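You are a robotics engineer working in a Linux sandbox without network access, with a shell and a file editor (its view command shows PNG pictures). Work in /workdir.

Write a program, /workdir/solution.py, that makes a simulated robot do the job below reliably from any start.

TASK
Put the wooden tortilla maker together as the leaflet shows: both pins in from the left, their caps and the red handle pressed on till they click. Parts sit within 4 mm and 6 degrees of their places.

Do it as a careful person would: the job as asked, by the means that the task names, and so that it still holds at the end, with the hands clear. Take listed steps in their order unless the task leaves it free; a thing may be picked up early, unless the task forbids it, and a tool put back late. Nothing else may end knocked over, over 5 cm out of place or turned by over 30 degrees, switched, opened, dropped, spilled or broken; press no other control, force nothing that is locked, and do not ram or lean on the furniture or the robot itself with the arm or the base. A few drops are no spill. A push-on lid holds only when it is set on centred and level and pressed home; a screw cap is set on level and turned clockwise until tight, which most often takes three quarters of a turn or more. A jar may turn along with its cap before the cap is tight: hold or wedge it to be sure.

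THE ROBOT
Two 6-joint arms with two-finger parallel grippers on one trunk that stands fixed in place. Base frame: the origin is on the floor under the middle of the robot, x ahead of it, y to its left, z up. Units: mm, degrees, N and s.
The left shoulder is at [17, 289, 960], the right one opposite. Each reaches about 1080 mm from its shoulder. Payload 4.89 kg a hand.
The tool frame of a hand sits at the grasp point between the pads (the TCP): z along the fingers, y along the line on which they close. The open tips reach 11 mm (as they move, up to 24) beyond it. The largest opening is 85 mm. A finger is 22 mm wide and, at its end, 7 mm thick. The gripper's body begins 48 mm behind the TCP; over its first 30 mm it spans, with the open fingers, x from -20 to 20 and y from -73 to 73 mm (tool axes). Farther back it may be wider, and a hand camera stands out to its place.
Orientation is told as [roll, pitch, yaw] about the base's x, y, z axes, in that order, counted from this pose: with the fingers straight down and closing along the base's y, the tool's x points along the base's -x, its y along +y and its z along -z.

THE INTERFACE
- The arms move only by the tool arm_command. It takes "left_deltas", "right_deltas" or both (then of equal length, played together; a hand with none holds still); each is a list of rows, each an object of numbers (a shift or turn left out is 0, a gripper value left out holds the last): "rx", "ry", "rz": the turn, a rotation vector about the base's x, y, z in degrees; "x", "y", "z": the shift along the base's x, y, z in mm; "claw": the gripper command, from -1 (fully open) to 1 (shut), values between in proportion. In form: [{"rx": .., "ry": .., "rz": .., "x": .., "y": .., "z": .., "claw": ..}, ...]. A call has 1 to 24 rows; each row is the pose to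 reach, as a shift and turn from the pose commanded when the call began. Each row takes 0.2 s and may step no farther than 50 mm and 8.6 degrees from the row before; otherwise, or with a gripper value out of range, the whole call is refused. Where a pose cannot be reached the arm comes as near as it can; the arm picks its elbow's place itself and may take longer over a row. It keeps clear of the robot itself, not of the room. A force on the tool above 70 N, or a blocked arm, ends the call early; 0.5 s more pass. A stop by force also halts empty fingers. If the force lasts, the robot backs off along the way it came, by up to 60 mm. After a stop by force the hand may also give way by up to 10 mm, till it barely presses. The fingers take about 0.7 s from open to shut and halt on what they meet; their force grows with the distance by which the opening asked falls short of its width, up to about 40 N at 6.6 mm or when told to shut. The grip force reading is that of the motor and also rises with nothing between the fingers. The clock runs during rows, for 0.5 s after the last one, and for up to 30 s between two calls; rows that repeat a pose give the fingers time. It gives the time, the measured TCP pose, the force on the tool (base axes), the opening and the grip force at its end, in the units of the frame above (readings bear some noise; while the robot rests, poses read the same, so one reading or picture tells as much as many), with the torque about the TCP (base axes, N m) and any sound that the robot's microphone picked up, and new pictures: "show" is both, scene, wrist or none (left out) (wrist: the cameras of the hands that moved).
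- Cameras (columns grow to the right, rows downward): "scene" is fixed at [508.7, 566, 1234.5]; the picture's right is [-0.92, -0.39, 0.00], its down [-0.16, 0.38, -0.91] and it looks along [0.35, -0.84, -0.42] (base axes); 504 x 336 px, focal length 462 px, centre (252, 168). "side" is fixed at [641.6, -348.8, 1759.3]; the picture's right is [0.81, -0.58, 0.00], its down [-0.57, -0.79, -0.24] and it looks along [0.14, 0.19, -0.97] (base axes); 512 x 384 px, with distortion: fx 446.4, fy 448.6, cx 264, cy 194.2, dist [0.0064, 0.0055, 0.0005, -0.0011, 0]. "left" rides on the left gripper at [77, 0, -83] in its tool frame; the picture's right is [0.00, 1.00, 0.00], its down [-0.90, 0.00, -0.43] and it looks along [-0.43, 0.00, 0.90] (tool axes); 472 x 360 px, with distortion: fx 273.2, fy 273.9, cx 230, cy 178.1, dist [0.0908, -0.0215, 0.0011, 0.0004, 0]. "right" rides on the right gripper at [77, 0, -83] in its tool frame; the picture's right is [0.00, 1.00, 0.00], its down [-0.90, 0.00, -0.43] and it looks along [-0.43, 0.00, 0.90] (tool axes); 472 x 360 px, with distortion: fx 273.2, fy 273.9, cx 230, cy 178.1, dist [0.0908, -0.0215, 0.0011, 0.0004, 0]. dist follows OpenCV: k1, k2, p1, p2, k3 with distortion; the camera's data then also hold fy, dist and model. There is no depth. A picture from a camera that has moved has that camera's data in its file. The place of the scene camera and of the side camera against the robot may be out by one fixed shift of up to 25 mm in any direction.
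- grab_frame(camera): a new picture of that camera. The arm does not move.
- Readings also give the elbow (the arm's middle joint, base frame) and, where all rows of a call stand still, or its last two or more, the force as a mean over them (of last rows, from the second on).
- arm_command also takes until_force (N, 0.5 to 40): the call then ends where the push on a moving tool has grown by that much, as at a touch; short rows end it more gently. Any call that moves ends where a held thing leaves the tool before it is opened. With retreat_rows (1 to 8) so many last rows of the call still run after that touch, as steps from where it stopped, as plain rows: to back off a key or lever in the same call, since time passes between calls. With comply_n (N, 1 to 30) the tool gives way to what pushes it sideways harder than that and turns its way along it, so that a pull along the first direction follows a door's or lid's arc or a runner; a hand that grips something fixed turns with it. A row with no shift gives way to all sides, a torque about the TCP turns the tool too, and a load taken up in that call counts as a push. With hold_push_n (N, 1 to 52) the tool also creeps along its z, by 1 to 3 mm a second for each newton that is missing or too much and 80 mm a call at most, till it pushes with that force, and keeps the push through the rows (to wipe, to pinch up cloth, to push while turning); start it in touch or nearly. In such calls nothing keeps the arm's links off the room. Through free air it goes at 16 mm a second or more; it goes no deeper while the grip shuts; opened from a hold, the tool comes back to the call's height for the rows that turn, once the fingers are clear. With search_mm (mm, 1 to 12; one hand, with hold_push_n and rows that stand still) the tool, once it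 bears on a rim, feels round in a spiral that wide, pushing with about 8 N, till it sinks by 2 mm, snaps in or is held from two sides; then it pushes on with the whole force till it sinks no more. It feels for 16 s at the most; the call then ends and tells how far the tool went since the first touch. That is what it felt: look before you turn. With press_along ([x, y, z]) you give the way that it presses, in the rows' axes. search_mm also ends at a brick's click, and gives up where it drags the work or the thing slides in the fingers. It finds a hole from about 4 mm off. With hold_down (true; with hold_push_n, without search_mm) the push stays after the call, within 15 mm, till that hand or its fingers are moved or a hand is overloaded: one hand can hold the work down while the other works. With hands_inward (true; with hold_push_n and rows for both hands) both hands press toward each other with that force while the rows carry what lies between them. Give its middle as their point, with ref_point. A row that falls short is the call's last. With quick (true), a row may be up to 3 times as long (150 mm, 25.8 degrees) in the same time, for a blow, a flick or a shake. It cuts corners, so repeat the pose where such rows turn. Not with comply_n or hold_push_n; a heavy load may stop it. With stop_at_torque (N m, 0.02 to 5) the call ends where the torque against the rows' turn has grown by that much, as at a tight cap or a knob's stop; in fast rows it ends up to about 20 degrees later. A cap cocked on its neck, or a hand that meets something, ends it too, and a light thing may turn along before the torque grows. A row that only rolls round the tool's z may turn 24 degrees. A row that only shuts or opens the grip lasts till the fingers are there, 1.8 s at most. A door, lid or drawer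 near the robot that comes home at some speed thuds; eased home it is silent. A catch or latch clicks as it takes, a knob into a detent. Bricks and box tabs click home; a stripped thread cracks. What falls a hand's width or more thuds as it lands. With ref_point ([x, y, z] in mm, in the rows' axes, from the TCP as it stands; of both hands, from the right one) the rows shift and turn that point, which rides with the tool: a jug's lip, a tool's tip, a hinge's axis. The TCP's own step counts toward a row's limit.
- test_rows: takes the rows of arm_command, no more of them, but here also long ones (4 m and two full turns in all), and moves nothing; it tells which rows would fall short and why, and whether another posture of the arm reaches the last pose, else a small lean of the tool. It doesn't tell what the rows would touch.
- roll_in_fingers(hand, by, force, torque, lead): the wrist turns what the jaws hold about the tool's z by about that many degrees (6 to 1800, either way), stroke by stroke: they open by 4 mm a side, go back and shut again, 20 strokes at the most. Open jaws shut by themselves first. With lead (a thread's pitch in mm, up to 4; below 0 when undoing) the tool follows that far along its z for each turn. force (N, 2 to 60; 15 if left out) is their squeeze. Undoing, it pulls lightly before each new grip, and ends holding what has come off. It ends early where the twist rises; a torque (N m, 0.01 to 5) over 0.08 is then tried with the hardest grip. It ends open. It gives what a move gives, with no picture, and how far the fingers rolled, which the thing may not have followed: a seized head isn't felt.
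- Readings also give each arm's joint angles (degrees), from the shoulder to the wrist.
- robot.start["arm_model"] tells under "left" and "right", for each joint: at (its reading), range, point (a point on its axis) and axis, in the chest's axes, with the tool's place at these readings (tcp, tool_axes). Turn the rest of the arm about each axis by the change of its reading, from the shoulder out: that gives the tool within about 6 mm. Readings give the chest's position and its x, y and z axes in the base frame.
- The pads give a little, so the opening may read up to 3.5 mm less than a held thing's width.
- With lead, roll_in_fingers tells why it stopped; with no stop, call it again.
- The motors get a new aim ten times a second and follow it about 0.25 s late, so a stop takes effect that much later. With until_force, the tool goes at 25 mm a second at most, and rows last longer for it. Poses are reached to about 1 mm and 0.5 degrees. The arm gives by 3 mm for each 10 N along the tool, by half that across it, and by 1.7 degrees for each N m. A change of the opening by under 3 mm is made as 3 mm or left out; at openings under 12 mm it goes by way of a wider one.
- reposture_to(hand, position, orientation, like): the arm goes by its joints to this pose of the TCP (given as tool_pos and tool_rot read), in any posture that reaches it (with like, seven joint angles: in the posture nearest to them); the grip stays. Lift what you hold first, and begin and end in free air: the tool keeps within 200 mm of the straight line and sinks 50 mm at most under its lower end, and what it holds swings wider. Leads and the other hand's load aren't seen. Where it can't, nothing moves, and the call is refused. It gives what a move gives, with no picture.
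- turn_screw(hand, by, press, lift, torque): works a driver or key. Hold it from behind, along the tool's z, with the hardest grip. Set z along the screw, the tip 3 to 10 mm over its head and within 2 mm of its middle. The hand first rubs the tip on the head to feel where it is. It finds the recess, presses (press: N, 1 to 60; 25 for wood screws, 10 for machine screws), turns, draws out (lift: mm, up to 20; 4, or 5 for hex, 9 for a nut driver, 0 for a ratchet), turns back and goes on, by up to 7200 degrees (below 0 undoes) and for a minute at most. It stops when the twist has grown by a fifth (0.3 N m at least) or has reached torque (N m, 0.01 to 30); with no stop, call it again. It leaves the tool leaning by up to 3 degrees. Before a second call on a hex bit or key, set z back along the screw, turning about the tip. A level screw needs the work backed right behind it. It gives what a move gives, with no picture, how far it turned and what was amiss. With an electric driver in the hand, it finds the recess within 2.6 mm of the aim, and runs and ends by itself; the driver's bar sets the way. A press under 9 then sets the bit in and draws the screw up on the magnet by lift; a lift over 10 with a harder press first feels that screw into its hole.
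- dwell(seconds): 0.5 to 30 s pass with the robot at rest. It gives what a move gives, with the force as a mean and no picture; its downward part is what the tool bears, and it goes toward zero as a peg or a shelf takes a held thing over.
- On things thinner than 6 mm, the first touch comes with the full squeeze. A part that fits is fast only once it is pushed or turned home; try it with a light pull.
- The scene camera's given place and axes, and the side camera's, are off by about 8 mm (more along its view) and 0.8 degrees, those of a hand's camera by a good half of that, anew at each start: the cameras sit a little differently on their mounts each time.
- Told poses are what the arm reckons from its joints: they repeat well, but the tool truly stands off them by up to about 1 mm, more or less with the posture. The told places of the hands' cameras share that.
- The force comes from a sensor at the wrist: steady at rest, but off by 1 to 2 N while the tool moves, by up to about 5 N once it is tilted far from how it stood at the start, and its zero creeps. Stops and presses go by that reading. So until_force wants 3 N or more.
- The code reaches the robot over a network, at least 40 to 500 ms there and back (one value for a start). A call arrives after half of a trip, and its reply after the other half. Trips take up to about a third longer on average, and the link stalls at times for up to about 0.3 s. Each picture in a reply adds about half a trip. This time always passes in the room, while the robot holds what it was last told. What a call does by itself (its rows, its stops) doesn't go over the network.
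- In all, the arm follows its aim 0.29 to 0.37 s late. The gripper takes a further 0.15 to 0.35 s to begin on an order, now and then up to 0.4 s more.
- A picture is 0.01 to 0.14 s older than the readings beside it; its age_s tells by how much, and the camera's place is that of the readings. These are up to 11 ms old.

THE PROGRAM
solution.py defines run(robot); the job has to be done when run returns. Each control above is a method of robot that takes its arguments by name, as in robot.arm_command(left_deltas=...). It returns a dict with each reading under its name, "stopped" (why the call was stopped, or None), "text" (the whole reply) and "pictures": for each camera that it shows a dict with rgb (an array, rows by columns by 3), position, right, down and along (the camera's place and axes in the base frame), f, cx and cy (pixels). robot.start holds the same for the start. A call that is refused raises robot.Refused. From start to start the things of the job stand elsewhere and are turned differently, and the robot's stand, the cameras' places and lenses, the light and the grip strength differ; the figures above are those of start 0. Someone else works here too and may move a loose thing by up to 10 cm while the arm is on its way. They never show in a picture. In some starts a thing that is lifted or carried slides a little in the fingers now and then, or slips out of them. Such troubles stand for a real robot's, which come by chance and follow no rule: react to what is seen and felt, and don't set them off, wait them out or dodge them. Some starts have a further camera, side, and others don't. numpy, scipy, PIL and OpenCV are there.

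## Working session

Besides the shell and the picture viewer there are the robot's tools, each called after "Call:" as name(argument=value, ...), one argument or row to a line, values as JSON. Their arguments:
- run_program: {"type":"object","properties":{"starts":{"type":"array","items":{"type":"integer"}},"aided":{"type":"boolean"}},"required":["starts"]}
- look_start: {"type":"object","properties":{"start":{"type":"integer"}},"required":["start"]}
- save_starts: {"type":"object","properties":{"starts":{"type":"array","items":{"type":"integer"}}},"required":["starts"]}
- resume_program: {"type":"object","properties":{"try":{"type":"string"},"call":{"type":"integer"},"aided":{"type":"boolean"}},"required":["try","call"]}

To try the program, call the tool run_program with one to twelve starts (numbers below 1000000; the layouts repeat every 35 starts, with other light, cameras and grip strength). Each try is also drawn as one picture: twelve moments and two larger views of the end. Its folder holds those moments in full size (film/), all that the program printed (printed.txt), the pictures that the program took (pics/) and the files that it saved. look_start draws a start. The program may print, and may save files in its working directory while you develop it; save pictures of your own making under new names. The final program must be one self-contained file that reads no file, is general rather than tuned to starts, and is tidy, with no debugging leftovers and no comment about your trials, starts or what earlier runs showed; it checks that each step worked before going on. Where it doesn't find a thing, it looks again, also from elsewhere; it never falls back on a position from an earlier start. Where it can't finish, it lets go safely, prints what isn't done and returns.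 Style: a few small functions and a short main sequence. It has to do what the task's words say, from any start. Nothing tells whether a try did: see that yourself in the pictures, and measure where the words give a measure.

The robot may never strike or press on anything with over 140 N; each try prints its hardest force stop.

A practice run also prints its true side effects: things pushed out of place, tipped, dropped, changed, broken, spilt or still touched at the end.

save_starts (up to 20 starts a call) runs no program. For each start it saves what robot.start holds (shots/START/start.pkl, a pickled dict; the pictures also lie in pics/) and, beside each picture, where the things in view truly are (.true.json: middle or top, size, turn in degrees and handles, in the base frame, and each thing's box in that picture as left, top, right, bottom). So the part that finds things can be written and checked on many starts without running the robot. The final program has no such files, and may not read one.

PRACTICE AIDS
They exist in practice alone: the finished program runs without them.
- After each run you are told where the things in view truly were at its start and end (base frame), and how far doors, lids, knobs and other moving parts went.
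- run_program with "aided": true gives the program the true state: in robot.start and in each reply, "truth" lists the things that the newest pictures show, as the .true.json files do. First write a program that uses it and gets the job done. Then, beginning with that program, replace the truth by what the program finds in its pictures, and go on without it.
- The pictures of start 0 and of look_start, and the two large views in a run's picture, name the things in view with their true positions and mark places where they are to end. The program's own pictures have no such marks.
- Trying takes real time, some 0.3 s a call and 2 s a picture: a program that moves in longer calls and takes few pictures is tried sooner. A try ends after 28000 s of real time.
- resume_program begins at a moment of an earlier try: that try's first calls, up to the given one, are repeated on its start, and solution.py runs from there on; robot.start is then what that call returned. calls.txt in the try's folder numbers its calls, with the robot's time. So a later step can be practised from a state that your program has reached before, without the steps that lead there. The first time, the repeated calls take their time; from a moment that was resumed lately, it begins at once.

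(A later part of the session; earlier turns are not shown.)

Call:
run_program(
  starts=[107,113,114,115,116,117,118,119,120,121,122,123],
  aided=true,
)

```text
start 107: the program ran to its end; ended at 736 s after 312 calls; force stops 0; side effects: none; picture: runs/038_start107/film.png
truly, at the start (base frame, mm): bottom board middle [931.0, -196.0, 788.0], turned -97.0 degrees; top board middle [984.0, -1.0, 757.0], turned 92.0 degrees; pressure block middle [807.0, -2.0, 751.0], turned 2.0 degrees; wooden lever middle [881.0, -345.0, 752.0], turned -97.0 degrees; long pin middle [751.0, -130.0, 747.0], turned 91.0 degrees; short pin middle [960.0, -450.0, 747.0], turned 128.0 degrees; pin cap middle [730.0, -355.0, 749.0], turned 144.0 degrees; pin cap middle [832.0, -420.0, 749.0], turned -162.0 degrees; lever handle middle [730.0, -461.0, 754.0], turned 158.0 degrees
truly, at the end (base frame, mm): bottom board middle [835.0, -142.0, 788.0], turned -93.0 degrees; top board middle [816.0, -142.0, 782.0], turned -93.0 degrees; pressure block middle [814.0, -142.0, 795.0], turned -93.0 degrees; wooden lever middle [829.0, -143.0, 819.0], turned -92.0 degrees; long pin middle [734.0, -137.0, 777.0], turned 178.0 degrees; short pin middle [929.0, -145.0, 819.0], turned -3.0 degrees; pin cap middle [730.0, -227.0, 777.0], turned -2.0 degrees; pin cap middle [927.0, -187.0, 819.0], turned 179.0 degrees; lever handle middle [712.0, -138.0, 819.0], turned -91.0 degrees; brown carton back bottom flap middle [742.0, 443.0, 751.0], turned to 0.0 degrees (shut 90.0, open 0.0); brown carton right wall middle [832.0, 405.0, 744.0], turned to 2.0 degrees (shut 90.0, open 0.0); brown carton back wall middle [832.0, 443.0, 751.0], turned to 178.0 degrees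 (shut 90.0, open 0.0)
truly, parts that move: brown carton right bottom flap turns from 90 (shut) to 0 (open) degrees: -0 at the start, -0 to -0 on the way, -0 at the end; brown carton back bottom flap turns from 90 (shut) to 0 (open) degrees: 0 at the start, 0 to 0 on the way, 0 at the end; brown carton right wall turns from 90 (shut) to 0 (open) degrees: 2 at the start, 2 to 2 on the way, 2 at the end; brown carton back wall turns from 90 (shut) to 0 (open) degrees: 178 at the start, 178 to 178 on the way, 178 at the end; brown carton right top flap turns from 90 (shut) to 0 (open) degrees: -0 at the start, -0 to -0 on the way, -0 at the end; brown carton back top flap turns from 90 (shut) to 0 (open) degrees: 0 at the start, 0 to 0 on the way, 0 at the end
The tortilla maker is put together.

start 113: the program ran to its end; ended at 697 s after 288 calls; force stops 0; side effects: none; picture: runs/038_start113/film.png
truly, at the start (base frame, mm): bottom board middle [849.0, -210.0, 788.0], turned -103.0 degrees; top board middle [831.0, 13.0, 757.0], turned -98.0 degrees; pressure block middle [652.0, 63.0, 751.0], turned 82.0 degrees; wooden lever middle [875.0, -362.0, 752.0], turned -101.0 degrees; long pin middle [657.0, -139.0, 747.0], turned 77.0 degrees; short pin middle [906.0, -488.0, 747.0], turned 101.0 degrees; pin cap middle [677.0, -344.0, 749.0], turned -175.0 degrees; pin cap middle [745.0, -470.0, 749.0], turned 180.0 degrees; lever handle middle [700.0, -411.0, 754.0], turned -149.0 degrees; red tape gun middle [816.0, 214.0, 769.0], turned 10.0 degrees; brown carton right bottom flap middle [696.0, 405.0, 744.0], turned to -0.0 degrees (shut 90.0, open 0.0)
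truly, at the end (base frame, mm): bottom board middle [799.0, -200.0, 788.0], turned -91.0 degrees; top board middle [781.0, -200.0, 782.0], turned -91.0 degrees; pressure block middle [778.0, -200.0, 795.0], turned -91.0 degrees; wooden lever middle [793.0, -201.0, 819.0], turned -91.0 degrees; long pin middle [698.0, -197.0, 777.0], turned -1.0 degrees; short pin middle [893.0, -201.0, 819.0], turned -1.0 degrees; pin cap middle [697.0, -287.0, 777.0], turned -1.0 degrees; pin cap middle [892.0, -243.0, 819.0], turned 180.0 degrees; lever handle middle [676.0, -199.0, 819.0], turned -75.0 degrees; brown carton right bottom flap middle [696.0, 405.0, 744.0], turned to -0.0 degrees (shut 90.0, open 0.0); brown carton back bottom flap middle [692.0, 443.0, 751.0], turned to 0.0 degrees (shut 90.0, open 0.0); brown carton back wall middle [782.0, 443.0, 751.0], turned to 178.0 degrees (shut 90.0, open 0.0); red tape gun middle [816.0, 214.0, 769.0], turned 10.0 degrees
truly, parts that move: brown carton right bottom flap turns from 90 (shut) to 0 (open) degrees: -0 at the start, -0 to -0 on the way, -0 at the end; brown carton back bottom flap turns from 90 (shut) to 0 (open) degrees: 0 at the start, 0 to 0 on the way, 0 at the end; brown carton right wall turns from 90 (shut) to 0 (open) degrees: 2 at the start, 2 to 2 on the way, 2 at the end; brown carton back wall turns from 90 (shut) to 0 (open) degrees: 178 at the start, 178 to 178 on the way, 178 at the end; brown carton right top flap turns from 90 (shut) to 0 (open) degrees: -0 at the start, -0 to -0 on the way, -0 at the end; brown carton back top flap turns from 90 (shut) to 0 (open) degrees: 0 at the start, 0 to 0 on the way, 0 at the end
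The tortilla maker is put together.

start 114: the program ran to its end; ended at 1032 s after 373 calls; force stops 0; side effects: none; picture: runs/038_start114/film.png
truly, at the start (base frame, mm): bottom board middle [907.0, -283.0, 788.0], turned -90.0 degrees; top board middle [900.0, -71.0, 757.0], turned -89.0 degrees; pressure block middle [688.0, -100.0, 751.0], turned 14.0 degrees; wooden lever middle [910.0, -434.0, 752.0], turned -88.0 degrees; long pin middle [766.0, -320.0, 747.0], turned 91.0 degrees; short pin middle [903.0, -528.0, 747.0], turned 86.0 degrees; pin cap middle [684.0, -335.0, 749.0], turned 166.0 degrees; pin cap middle [859.0, -564.0, 749.0], turned 148.0 degrees; lever handle middle [748.0, -530.0, 754.0], turned 147.0 degrees; red tape gun middle [816.0, 114.0, 769.0], turned 10.0 degrees; brown carton right bottom flap middle [696.0, 305.0, 744.0], turned to -0.0 degrees (shut 90.0, open 0.0); brown carton back bottom flap middle [692.0, 343.0, 751.0], turned to 0.0 degrees (shut 90.0, open 0.0)
truly, at the end (base frame, mm): bottom board middle [780.0, -245.0, 788.0], turned -91.0 degrees; top board middle [762.0, -245.0, 782.0], turned -91.0 degrees; pressure block middle [759.0, -245.0, 795.0], turned -91.0 degrees; wooden lever middle [775.0, -245.0, 819.0], turned -91.0 degrees; long pin middle [680.0, -242.0, 777.0], turned -1.0 degrees; short pin middle [874.0, -245.0, 819.0], turned -1.0 degrees; pin cap middle [678.0, -332.0, 777.0], turned 179.0 degrees; pin cap middle [874.0, -287.0, 819.0], turned 180.0 degrees; lever handle middle [657.0, -243.0, 819.0], turned -90.0 degrees; brown carton back bottom flap middle [692.0, 343.0, 751.0], turned to 0.0 degrees (shut 90.0, open 0.0); brown carton back wall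 middle [782.0, 343.0, 751.0], turned to 178.0 degrees (shut 90.0, open 0.0); brown carton right wall middle [782.0, 305.0, 744.0], turned to 2.0 degrees (shut 90.0, open 0.0); brown carton left wall middle [782.0, 535.0, 748.0], turned to 2.0 degrees (shut 90.0, open 0.0); brown carton back top flap middle [872.0, 343.0, 751.0], turned to 0.0 degrees (shut 90.0, open 0.0); brown carton right top flap middle [868.0, 305.0, 744.0], turned to -0.0 degrees (shut 90.0, open 0.0)
truly, parts that move: brown carton right bottom flap turns from 90 (shut) to 0 (open) degrees: -0 at the start, -0 to -0 on the way, -0 at the end; brown carton back bottom flap turns from 90 (shut) to 0 (open) degrees: 0 at the start, 0 to 0 on the way, 0 at the end; brown carton back wall turns from 90 (shut) to 0 (open) degrees: 178 at the start, 178 to 178 on the way, 178 at the end; brown carton right wall turns from 90 (shut) to 0 (open) degrees: 2 at the start, 2 to 2 on the way, 2 at the end; brown carton left wall turns from 90 (shut) to 0 (open) degrees: 2 at the start, 2 to 2 on the way, 2 at the end; brown carton back top flap turns from 90 (shut) to 0 (open) degrees: 0 at the start, 0 to 0 on the way, 0 at the end; brown carton right top flap turns from 90 (shut) to 0 (open) degrees: -0 at the start, -0 to -0 on the way, -0 at the end; brown carton front bottom flap turns from 90 (shut) to 0 (open) degrees: 0 at the start, 0 to 0 on the way, 0 at the end
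[507] the short pin is no longer where it was 181
[572] the short pin is no longer where it was 203
[668] the short pin is no longer where it was 237
The tortilla maker is put together.

start 115: the program ran to its end; ended at 793 s after 309 calls; force stops 0; side effects: none; picture: runs/038_start115/film.png
truly, at the start (base frame, mm): bottom board middle [913.0, -291.0, 788.0], turned -88.0 degrees; top board middle [972.0, -57.0, 757.0], turned -24.0 degrees; pressure block middle [735.0, -17.0, 751.0], turned -173.0 degrees; wooden lever middle [938.0, -415.0, 752.0], turned -88.0 degrees; long pin middle [682.0, -301.0, 747.0], turned 92.0 degrees; short pin middle [988.0, -541.0, 747.0], turned 66.0 degrees; pin cap middle [738.0, -440.0, 749.0], turned 160.0 degrees; pin cap middle [881.0, -492.0, 749.0], turned -168.0 degrees; lever handle middle [760.0, -527.0, 754.0], turned -160.0 degrees
truly, at the end (base frame, mm): bottom board middle [830.0, -145.0, 788.0], turned -91.0 degrees; top board middle [812.0, -145.0, 782.0], turned -91.0 degrees; pressure block middle [809.0, -146.0, 795.0], turned 89.0 degrees; wooden lever middle [825.0, -146.0, 819.0], turned -91.0 degrees; long pin middle [730.0, -143.0, 777.0], turned -1.0 degrees; short pin middle [924.0, -146.0, 819.0], turned -1.0 degrees; pin cap middle [728.0, -233.0, 777.0], turned -1.0 degrees; pin cap middle [924.0, -188.0, 819.0], turned 179.0 degrees; lever handle middle [707.0, -144.0, 819.0], turned -84.0 degrees; brown carton back bottom flap middle [742.0, 392.0, 751.0], turned to 0.0 degrees (shut 90.0, open 0.0); brown carton right bottom flap middle [746.0, 355.0, 744.0], turned to -0.0 degrees (shut 90.0, open 0.0); brown carton back wall middle [832.0, 392.0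, 751.0], turned to 178.0 degrees (shut 90.0, open 0.0); brown carton right wall middle [832.0, 354.0, 744.0], turned to 2.0 degrees (shut 90.0, open 0.0); brown carton front bottom flap middle [742.0, 547.0, 742.0], turned to 0.0 degrees (shut 90.0, open 0.0); brown carton left bottom flap middle [746.0, 585.0, 748.0], turned to 0.0 degrees (shut 90.0, open 0.0)
truly, parts that move: brown carton back bottom flap turns from 90 (shut) to 0 (open) degrees: 0 at the start, 0 to 0 on the way, 0 at the end; brown carton right bottom flap turns from 90 (shut) to 0 (open) degrees: -0 at the start, -0 to -0 on the way, -0 at the end; brown carton back wall turns from 90 (shut) to 0 (open) degrees: 178 at the start, 178 to 178 on the way, 178 at the end; brown carton right wall turns from 90 (shut) to 0 (open) degrees: 2 at the start, 2 to 2 on the way, 2 at the end; brown carton front bottom flap turns from 90 (shut) to 0 (open) degrees: 0 at the start, 0 to 0 on the way, 0 at the end; brown carton left bottom flap turns from 90 (shut) to 0 (open) degrees: 0 at the start, 0 to 0 on the way, 0 at the end; brown carton right top flap turns from 90 (shut) to 0 (open) degrees: -0 at the start, -0 to -0 on the way, -0 at the end; brown carton back top flap turns from 90 (shut) to 0 (open) degrees: 0 at the start, 0 to 0 on the way, 0 at the end
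[65] the top board is no longer where it was 20
The tortilla maker is put together.

start 116: the program ran to its end; ended at 674 s after 293 calls; force stops 0; side effects: none; picture: runs/038_start116/film.png
truly, at the start (base frame, mm): bottom board middle [842.0, -268.0, 788.0], turned -100.0 degrees; top board middle [892.0, -63.0, 757.0], turned -83.0 degrees; pressure block middle [751.0, -81.0, 751.0], turned -85.0 degrees; wooden lever middle [849.0, -416.0, 752.0], turned -97.0 degrees; long pin middle [668.0, -239.0, 747.0], turned 79.0 degrees; short pin middle [874.0, -538.0, 747.0], turned 104.0 degrees; pin cap middle [688.0, -395.0, 749.0], turned 161.0 degrees; pin cap middle [791.0, -538.0, 749.0], turned 163.0 degrees; lever handle middle [662.0, -467.0, 754.0], turned -153.0 degrees; red tape gun middle [816.0, 164.0, 769.0], turned 10.0 degrees; brown carton right bottom flap middle [696.0, 355.0, 744.0], turned to -0.0 degrees (shut 90.0, open 0.0)
truly, at the end (base frame, mm): bottom board middle [782.0, -220.0, 788.0], turned -91.0 degrees; top board middle [764.0, -220.0, 782.0], turned -91.0 degrees; pressure block middle [761.0, -221.0, 795.0], turned -91.0 degrees; wooden lever middle [777.0, -221.0, 819.0], turned -91.0 degrees; long pin middle [681.0, -217.0, 777.0], turned -1.0 degrees; short pin middle [876.0, -221.0, 819.0], turned -1.0 degrees; pin cap middle [680.0, -307.0, 777.0], turned -1.0 degrees; pin cap middle [875.0, -264.0, 819.0], turned -180.0 degrees; lever handle middle [659.0, -218.0, 819.0], turned -90.0 degrees; brown carton back bottom flap middle [692.0, 393.0, 751.0], turned to 0.0 degrees (shut 90.0, open 0.0); brown carton right bottom flap middle [696.0, 355.0, 744.0], turned to -0.0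 degrees (shut 90.0, open 0.0); brown carton back wall middle [782.0, 393.0, 751.0], turned to 178.0 degrees (shut 90.0, open 0.0); brown carton right wall middle [782.0, 355.0, 744.0], turned to 2.0 degrees (shut 90.0, open 0.0); red tape gun middle [816.0, 164.0, 769.0], turned 10.0 degrees
truly, parts that move: brown carton right bottom flap turns from 90 (shut) to 0 (open) degrees: -0 at the start, -0 to -0 on the way, -0 at the end; brown carton back bottom flap turns from 90 (shut) to 0 (open) degrees: 0 at the start, 0 to 0 on the way, 0 at the end; brown carton back wall turns from 90 (shut) to 0 (open) degrees: 178 at the start, 178 to 178 on the way, 178 at the end; brown carton right wall turns from 90 (shut) to 0 (open) degrees: 2 at the start, 2 to 2 on the way, 2 at the end; brown carton right top flap turns from 90 (shut) to 0 (open) degrees: -0 at the start, -0 to -0 on the way, -0 at the end; brown carton front bottom flap turns from 90 (shut) to 0 (open) degrees: 0 at the start, 0 to 0 on the way, 0 at the end; brown carton left bottom flap turns from 90 (shut) to 0 (open) degrees: 0 at the start, 0 to 0 on the way, 0 at the end
The tortilla maker is put together.

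start 117: the program ran to its end; ended at 955 s after 386 calls; force stops 0; side effects: none; picture: runs/038_start117/film.png
truly, at the start (base frame, mm): bottom board middle [913.0, -228.0, 788.0], turned -81.0 degrees; top board middle [989.0, -11.0, 757.0], turned -86.0 degrees; pressure block middle [738.0, 29.0, 751.0], turned -126.0 degrees; wooden lever middle [907.0, -368.0, 752.0], turned -91.0 degrees; long pin middle [745.0, -189.0, 747.0], turned 92.0 degrees; short pin middle [962.0, -488.0, 747.0], turned 67.0 degrees; pin cap middle [798.0, -409.0, 749.0], turned 154.0 degrees; pin cap middle [854.0, -410.0, 749.0], turned -159.0 degrees; lever handle middle [725.0, -407.0, 754.0], turned -147.0 degrees
truly, at the end (base frame, mm): bottom board middle [836.0, -146.0, 788.0], turned -91.0 degrees; top board middle [817.0, -147.0, 782.0], turned -91.0 degrees; pressure block middle [815.0, -147.0, 795.0], turned -91.0 degrees; wooden lever middle [830.0, -147.0, 819.0], turned -91.0 degrees; long pin middle [735.0, -144.0, 777.0], turned 179.0 degrees; short pin middle [930.0, -147.0, 819.0], turned -1.0 degrees; pin cap middle [929.0, -189.0, 819.0], turned 179.0 degrees; pin cap middle [733.0, -234.0, 777.0], turned 179.0 degrees; lever handle middle [713.0, -144.0, 819.0], turned -90.0 degrees; brown carton right bottom flap middle [746.0, 405.0, 744.0], turned to -0.0 degrees (shut 90.0, open 0.0); brown carton back bottom flap middle [742.0, 443.0, 751.0], turned to 0.0 degrees (shut 90.0, open 0.0); brown carton right wall middle [832.0, 405.0, 744.0], turned to 2.0 degrees (shut 90.0, open 0.0); brown carton back wall middle [832.0, 443.0, 751.0], turned to 178.0 degrees (shut 90.0, open 0.0)
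truly, parts that move: brown carton right bottom flap turns from 90 (shut) to 0 (open) degrees: -0 at the start, -0 to -0 on the way, -0 at the end; brown carton back bottom flap turns from 90 (shut) to 0 (open) degrees: 0 at the start, 0 to 0 on the way, 0 at the end; brown carton right wall turns from 90 (shut) to 0 (open) degrees: 2 at the start, 2 to 2 on the way, 2 at the end; brown carton back wall turns from 90 (shut) to 0 (open) degrees: 178 at the start, 178 to 178 on the way, 178 at the end; brown carton right top flap turns from 90 (shut) to 0 (open) degrees: -0 at the start, -0 to -0 on the way, -0 at the end; brown carton back top flap turns from 90 (shut) to 0 (open) degrees: 0 at the start, 0 to 0 on the way, 0 at the end
[324] the right arm was stopped on its way 128
[464] the right arm was stopped on its way 185
The tortilla maker is put together.

start 118: the program ran to its end; ended at 768 s after 323 calls; force stops 0; side effects: none; picture: runs/038_start118/film.png
truly, at the start (base frame, mm): bottom board middle [890.0, -240.0, 788.0], turned -90.0 degrees; top board middle [903.0, -16.0, 757.0], turned 173.0 degrees; pressure block middle [749.0, 24.0, 751.0], turned -94.0 degrees; wooden lever middle [823.0, -369.0, 752.0], turned -83.0 degrees; long pin middle [709.0, -155.0, 747.0], turned 76.0 degrees; short pin middle [929.0, -466.0, 747.0], turned 109.0 degrees; pin cap middle [682.0, -409.0, 749.0], turned 155.0 degrees; pin cap middle [742.0, -436.0, 749.0], turned 173.0 degrees; lever handle middle [744.0, -504.0, 754.0], turned 156.0 degrees; red tape gun middle [816.0, 214.0, 769.0], turned 10.0 degrees
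truly, at the end (base frame, mm): bottom board middle [819.0, -182.0, 788.0], turned -89.0 degrees; top board middle [801.0, -183.0, 782.0], turned -89.0 degrees; pressure block middle [799.0, -183.0, 795.0], turned -89.0 degrees; wooden lever middle [814.0, -183.0, 819.0], turned -89.0 degrees; long pin middle [719.0, -184.0, 777.0], turned 1.0 degrees; short pin middle [913.0, -179.0, 819.0], turned 1.0 degrees; pin cap middle [914.0, -221.0, 819.0], turned -177.0 degrees; pin cap middle [721.0, -274.0, 777.0], turned 1.0 degrees; lever handle middle [696.0, -185.0, 819.0], turned -88.0 degrees; brown carton right bottom flap middle [696.0, 405.0, 744.0], turned to -0.0 degrees (shut 90.0, open 0.0); brown carton back bottom flap middle [692.0, 443.0, 751.0], turned to 0.0 degrees (shut 90.0, open 0.0); brown carton right wall middle [782.0, 405.0, 744.0], turned to 2.0 degrees (shut 90.0, open 0.0); brown carton back wall middle [782.0, 443.0, 751.0], turned to 178.0 degrees (shut 90.0, open 0.0); red tape gun middle [816.0, 214.0, 769.0], turned 10.0 degrees
truly, parts that move: brown carton right bottom flap turns from 90 (shut) to 0 (open) degrees: -0 at the start, -0 to -0 on the way, -0 at the end; brown carton back bottom flap turns from 90 (shut) to 0 (open) degrees: 0 at the start, 0 to 0 on the way, 0 at the end; brown carton right wall turns from 90 (shut) to 0 (open) degrees: 2 at the start, 2 to 2 on the way, 2 at the end; brown carton back wall turns from 90 (shut) to 0 (open) degrees: 178 at the start, 178 to 178 on the way, 178 at the end; brown carton right top flap turns from 90 (shut) to 0 (open) degrees: -0 at the start, -0 to -0 on the way, -0 at the end; brown carton back top flap turns from 90 (shut) to 0 (open) degrees: 0 at the start, 0 to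 0 on the way, 0 at the end; brown carton front bottom flap turns from 90 (shut) to 0 (open) degrees: 0 at the start, 0 to 0 on the way, 0 at the end
[297] the right arm was stopped on its way 123
The tortilla maker is put together.

start 119: the program ran to its end; ended at 1046 s after 384 calls; force stops 0; side effects: none; picture: runs/038_start119/film.png
truly, at the start (base frame, mm): bottom board middle [876.0, -245.0, 788.0], turned -90.0 degrees; top board middle [959.0, -20.0, 757.0], turned -109.0 degrees; pressure block middle [722.0, -34.0, 751.0], turned 144.0 degrees; wooden lever middle [882.0, -375.0, 752.0], turned -90.0 degrees; long pin middle [705.0, -190.0, 747.0], turned 89.0 degrees; short pin middle [1037.0, -469.0, 747.0], turned 89.0 degrees; pin cap middle [682.0, -315.0, 749.0], turned 155.0 degrees; pin cap middle [780.0, -458.0, 749.0], turned 154.0 degrees; lever handle middle [716.0, -437.0, 754.0], turned 162.0 degrees; red tape gun middle [866.0, 214.0, 769.0], turned 10.0 degrees
truly, at the end (base frame, mm): bottom board middle [835.0, -146.0, 788.0], turned -91.0 degrees; top board middle [817.0, -146.0, 782.0], turned -91.0 degrees; pressure block middle [814.0, -147.0, 795.0], turned -91.0 degrees; wooden lever middle [829.0, -146.0, 819.0], turned -91.0 degrees; long pin middle [734.0, -144.0, 777.0], turned -1.0 degrees; short pin middle [929.0, -146.0, 819.0], turned -1.0 degrees; pin cap middle [928.0, -188.0, 819.0], turned 180.0 degrees; pin cap middle [733.0, -234.0, 777.0], turned 179.0 degrees; lever handle middle [712.0, -144.0, 819.0], turned -90.0 degrees
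truly, parts that move: brown carton right bottom flap turns from 90 (shut) to 0 (open) degrees: -0 at the start, -0 to -0 on the way, -0 at the end; brown carton back bottom flap turns from 90 (shut) to 0 (open) degrees: 0 at the start, 0 to 0 on the way, 0 at the end; brown carton right wall turns from 90 (shut) to 0 (open) degrees: 2 at the start, 2 to 2 on the way, 2 at the end; brown carton back wall turns from 90 (shut) to 0 (open) degrees: 178 at the start, 178 to 178 on the way, 178 at the end; brown carton back top flap turns from 90 (shut) to 0 (open) degrees: 0 at the start, 0 to 0 on the way, 0 at the end
[95] the bottom board is no longer where it was 28
[174] the bottom board is no longer where it was 59
[493] the right arm was stopped on its way 183
The tortilla maker is put together.

start 120: the program ran to its end; ended at 808 s after 328 calls; force stops 0; side effects: none; picture: runs/038_start120/film.png
truly, at the start (base frame, mm): bottom board middle [906.0, -216.0, 788.0], turned 110.0 degrees; top board middle [929.0, 10.0, 757.0], turned -83.0 degrees; pressure block middle [724.0, 50.0, 751.0], turned 146.0 degrees; wooden lever middle [879.0, -377.0, 752.0], turned -87.0 degrees; long pin middle [726.0, -171.0, 747.0], turned 90.0 degrees; short pin middle [972.0, -456.0, 747.0], turned 118.0 degrees; pin cap middle [796.0, -460.0, 749.0], turned -167.0 degrees; pin cap middle [858.0, -480.0, 749.0], turned -175.0 degrees; lever handle middle [811.0, -520.0, 754.0], turned 170.0 degrees
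truly, at the end (base frame, mm): bottom board middle [826.0, -164.0, 788.0], turned -91.0 degrees; top board middle [808.0, -164.0, 782.0], turned -91.0 degrees; pressure block middle [805.0, -164.0, 795.0], turned 89.0 degrees; wooden lever middle [820.0, -164.0, 819.0], turned -91.0 degrees; long pin middle [725.0, -161.0, 777.0], turned -1.0 degrees; short pin middle [920.0, -165.0, 819.0], turned -2.0 degrees; pin cap middle [724.0, -251.0, 777.0], turned -1.0 degrees; pin cap middle [919.0, -207.0, 819.0], turned 180.0 degrees; lever handle middle [703.0, -162.0, 819.0], turned -90.0 degrees; brown carton back bottom flap middle [742.0, 442.0, 751.0], turned to 0.0 degrees (shut 90.0, open 0.0); brown carton right wall middle [832.0, 404.0, 744.0], turned to 2.0 degrees (shut 90.0, open 0.0); brown carton back wall middle [832.0, 442.0, 751.0], turned to 178.0 degrees (shut 90.0, open 0.0)
truly, parts that move: brown carton right bottom flap turns from 90 (shut) to 0 (open) degrees: -0 at the start, -0 to -0 on the way, -0 at the end; brown carton back bottom flap turns from 90 (shut) to 0 (open) degrees: 0 at the start, 0 to 0 on the way, 0 at the end; brown carton right wall turns from 90 (shut) to 0 (open) degrees: 2 at the start, 2 to 2 on the way, 2 at the end; brown carton back wall turns from 90 (shut) to 0 (open) degrees: 178 at the start, 178 to 178 on the way, 178 at the end; brown carton right top flap turns from 90 (shut) to 0 (open) degrees: -0 at the start, -0 to -0 on the way, -0 at the end; brown carton back top flap turns from 90 (shut) to 0 (open) degrees: 0 at the start, 0 to 0 on the way, 0 at the end
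The tortilla maker is put together.

start 121: the program ran to its end; ended at 873 s after 339 calls; force stops 0; side effects: none; picture: runs/038_start121/film.png
truly, at the start (base frame, mm): bottom board middle [914.0, -249.0, 788.0], turned -80.0 degrees; top board middle [984.0, -45.0, 757.0], turned -96.0 degrees; pressure block middle [794.0, -83.0, 751.0], turned 79.0 degrees; wooden lever middle [898.0, -388.0, 752.0], turned -95.0 degrees; long pin middle [706.0, -210.0, 747.0], turned 99.0 degrees; short pin middle [1025.0, -473.0, 747.0], turned 108.0 degrees; pin cap middle [811.0, -495.0, 749.0], turned 132.0 degrees; pin cap middle [881.0, -507.0, 749.0], turned -165.0 degrees; lever handle middle [727.0, -519.0, 754.0], turned 172.0 degrees
truly, at the end (base frame, mm): bottom board middle [830.0, -142.0, 788.0], turned -90.0 degrees; top board middle [812.0, -143.0, 782.0], turned -90.0 degrees; pressure block middle [810.0, -143.0, 795.0], turned -90.0 degrees; wooden lever middle [825.0, -142.0, 819.0], turned -90.0 degrees; long pin middle [730.0, -142.0, 777.0], turned -179.0 degrees; short pin middle [925.0, -141.0, 819.0], turned 0.0 degrees; pin cap middle [731.0, -232.0, 777.0], turned -180.0 degrees; pin cap middle [925.0, -183.0, 819.0], turned 0.0 degrees; lever handle middle [708.0, -143.0, 819.0], turned -79.0 degrees; brown carton back bottom flap middle [742.0, 392.0, 751.0], turned to 0.0 degrees (shut 90.0, open 0.0); brown carton right bottom flap middle [746.0, 355.0, 744.0], turned to -0.0 degrees (shut 90.0, open 0.0); brown carton back wall middle [832.0, 392.0, 751.0], turned to 178.0 degrees (shut 90.0, open 0.0); brown carton right wall middle [832.0, 354.0, 744.0], turned to 2.0 degrees (shut 90.0, open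 0.0); brown carton front bottom flap middle [742.0, 547.0, 742.0], turned to 0.0 degrees (shut 90.0, open 0.0); brown carton left bottom flap middle [746.0, 585.0, 748.0], turned to 0.0 degrees (shut 90.0, open 0.0)
truly, parts that move: brown carton back bottom flap turns from 90 (shut) to 0 (open) degrees: 0 at the start, 0 to 0 on the way, 0 at the end; brown carton right bottom flap turns from 90 (shut) to 0 (open) degrees: -0 at the start, -0 to -0 on the way, -0 at the end; brown carton back wall turns from 90 (shut) to 0 (open) degrees: 178 at the start, 178 to 178 on the way, 178 at the end; brown carton right wall turns from 90 (shut) to 0 (open) degrees: 2 at the start, 2 to 2 on the way, 2 at the end; brown carton front bottom flap turns from 90 (shut) to 0 (open) degrees: 0 at the start, 0 to 0 on the way, 0 at the end; brown carton left bottom flap turns from 90 (shut) to 0 (open) degrees: 0 at the start, 0 to 0 on the way, 0 at the end; brown carton right top flap turns from 90 (shut) to 0 (open) degrees: -0 at the start, -0 to -0 on the way, -0 at the end; brown carton back top flap turns from 90 (shut) to 0 (open) degrees: 0 at the start, 0 to 0 on the way, 0 at the end
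[115] the bottom board is no longer where it was 38
The tortilla maker is put together.

start 122: the program ran to its end; ended at 755 s after 292 calls; force stops 0; side effects: none; picture: runs/038_start122/film.png
truly, at the start (base frame, mm): bottom board middle [941.0, -215.0, 788.0], turned -82.0 degrees; top board middle [921.0, 2.0, 757.0], turned -101.0 degrees; pressure block middle [724.0, 53.0, 751.0], turned -21.0 degrees; wooden lever middle [915.0, -377.0, 752.0], turned -92.0 degrees; long pin middle [780.0, -150.0, 747.0], turned 87.0 degrees; short pin middle [917.0, -464.0, 747.0], turned 86.0 degrees; pin cap middle [697.0, -232.0, 749.0], turned -178.0 degrees; pin cap middle [982.0, -472.0, 749.0], turned 134.0 degrees; lever handle middle [820.0, -507.0, 754.0], turned -158.0 degrees
truly, at the end (base frame, mm): bottom board middle [831.0, -165.0, 788.0], turned -90.0 degrees; top board middle [813.0, -165.0, 782.0], turned -90.0 degrees; pressure block middle [810.0, -165.0, 795.0], turned -91.0 degrees; wooden lever middle [826.0, -165.0, 819.0], turned -90.0 degrees; long pin middle [730.0, -163.0, 777.0], turned 0.0 degrees; short pin middle [925.0, -164.0, 819.0], turned -1.0 degrees; pin cap middle [730.0, -253.0, 777.0], turned 179.0 degrees; pin cap middle [925.0, -206.0, 819.0], turned 180.0 degrees; lever handle middle [708.0, -164.0, 819.0], turned 18.0 degrees; brown carton right bottom flap middle [746.0, 405.0, 744.0], turned to -0.0 degrees (shut 90.0, open 0.0); brown carton back bottom flap middle [742.0, 442.0, 751.0], turned to 0.0 degrees (shut 90.0, open 0.0); brown carton right wall middle [832.0, 404.0, 744.0], turned to 2.0 degrees (shut 90.0, open 0.0); brown carton back wall middle [832.0, 442.0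, 751.0], turned to 178.0 degrees (shut 90.0, open 0.0)
truly, parts that move: brown carton right bottom flap turns from 90 (shut) to 0 (open) degrees: -0 at the start, -0 to -0 on the way, -0 at the end; brown carton back bottom flap turns from 90 (shut) to 0 (open) degrees: 0 at the start, 0 to 0 on the way, 0 at the end; brown carton right wall turns from 90 (shut) to 0 (open) degrees: 2 at the start, 2 to 2 on the way, 2 at the end; brown carton back wall turns from 90 (shut) to 0 (open) degrees: 178 at the start, 178 to 178 on the way, 178 at the end; brown carton right top flap turns from 90 (shut) to 0 (open) degrees: -0 at the start, -0 to -0 on the way, -0 at the end; brown carton back top flap turns from 90 (shut) to 0 (open) degrees: 0 at the start, 0 to 0 on the way, 0 at the end
The tortilla maker is put together.

start 123: the program ran to its end; ended at 894 s after 343 calls; force stops 0; side effects: none; picture: runs/038_start123/film.png
truly, at the start (base frame, mm): bottom board middle [896.0, -239.0, 788.0], turned -96.0 degrees; top board middle [969.0, -34.0, 757.0], turned 1.0 degrees; pressure block middle [725.0, 56.0, 751.0], turned 94.0 degrees; wooden lever middle [897.0, -360.0, 752.0], turned -90.0 degrees; long pin middle [716.0, -157.0, 747.0], turned 78.0 degrees; short pin middle [907.0, -445.0, 747.0], turned 94.0 degrees; pin cap middle [712.0, -314.0, 749.0], turned -176.0 degrees; pin cap middle [965.0, -456.0, 749.0], turned -161.0 degrees; lever handle middle [739.0, -480.0, 754.0], turned 172.0 degrees; red tape gun middle [866.0, 214.0, 769.0], turned 10.0 degrees; brown carton right bottom flap middle [746.0, 405.0, 744.0], turned to -0.0 degrees (shut 90.0, open 0.0)
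truly, at the end (base frame, mm): bottom board middle [833.0, -142.0, 788.0], turned -92.0 degrees; top board middle [815.0, -141.0, 782.0], turned -92.0 degrees; pressure block middle [812.0, -141.0, 795.0], turned 88.0 degrees; wooden lever middle [828.0, -142.0, 819.0], turned -92.0 degrees; long pin middle [732.0, -137.0, 777.0], turned -2.0 degrees; short pin middle [927.0, -144.0, 819.0], turned -2.0 degrees; pin cap middle [729.0, -227.0, 777.0], turned 178.0 degrees; pin cap middle [926.0, -186.0, 819.0], turned 179.0 degrees; lever handle middle [710.0, -138.0, 819.0], turned -84.0 degrees; brown carton right bottom flap middle [746.0, 405.0, 744.0], turned to -0.0 degrees (shut 90.0, open 0.0); brown carton back bottom flap middle [742.0, 442.0, 751.0], turned to 0.0 degrees (shut 90.0, open 0.0); brown carton right wall middle [832.0, 404.0, 744.0], turned to 2.0 degrees (shut 90.0, open 0.0); brown carton back wall middle [832.0, 442.0, 751.0], turned to 178.0 degrees (shut 90.0, open 0.0)
truly, parts that move: brown carton right bottom flap turns from 90 (shut) to 0 (open) degrees: -0 at the start, -0 to -0 on the way, -0 at the end; brown carton back bottom flap turns from 90 (shut) to 0 (open) degrees: 0 at the start, 0 to 0 on the way, 0 at the end; brown carton right wall turns from 90 (shut) to 0 (open) degrees: 2 at the start, 2 to 2 on the way, 2 at the end; brown carton back wall turns from 90 (shut) to 0 (open) degrees: 178 at the start, 178 to 178 on the way, 178 at the end; brown carton right top flap turns from 90 (shut) to 0 (open) degrees: -0 at the start, -0 to -0 on the way, -0 at the end; brown carton back top flap turns from 90 (shut) to 0 (open) degrees: 0 at the start, 0 to 0 on the way, 0 at the end
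[187] the long pin has slipped in the fingers 62
The tortilla maker is put together.
```

```bash
cd /workdir && ls && wc -l src/* && cp -r src tmp/src_run038
```

```text
build.sh
dev.py
kin0.py
lg.sh
lib0.py
mk.sh
mk2.sh
mock.py
mock2.py
mont.py
montp.py
pics
pt.sh
res.sh
runs
shots
sn.py
solution.py
src
start0
tmp
tr.py
zoom.py
  163 src/10_geom.py
   74 src/20_parts.py
  129 src/30_arm.py
  207 src/40_vision.py
  143 src/45_fit.py
  280 src/50_find.py
  250 src/60_plan.py
  132 src/70_job.py
  526 src/80_steps.py
   55 src/90_main.py
   39 src/95_debug.py
 1998 total
```

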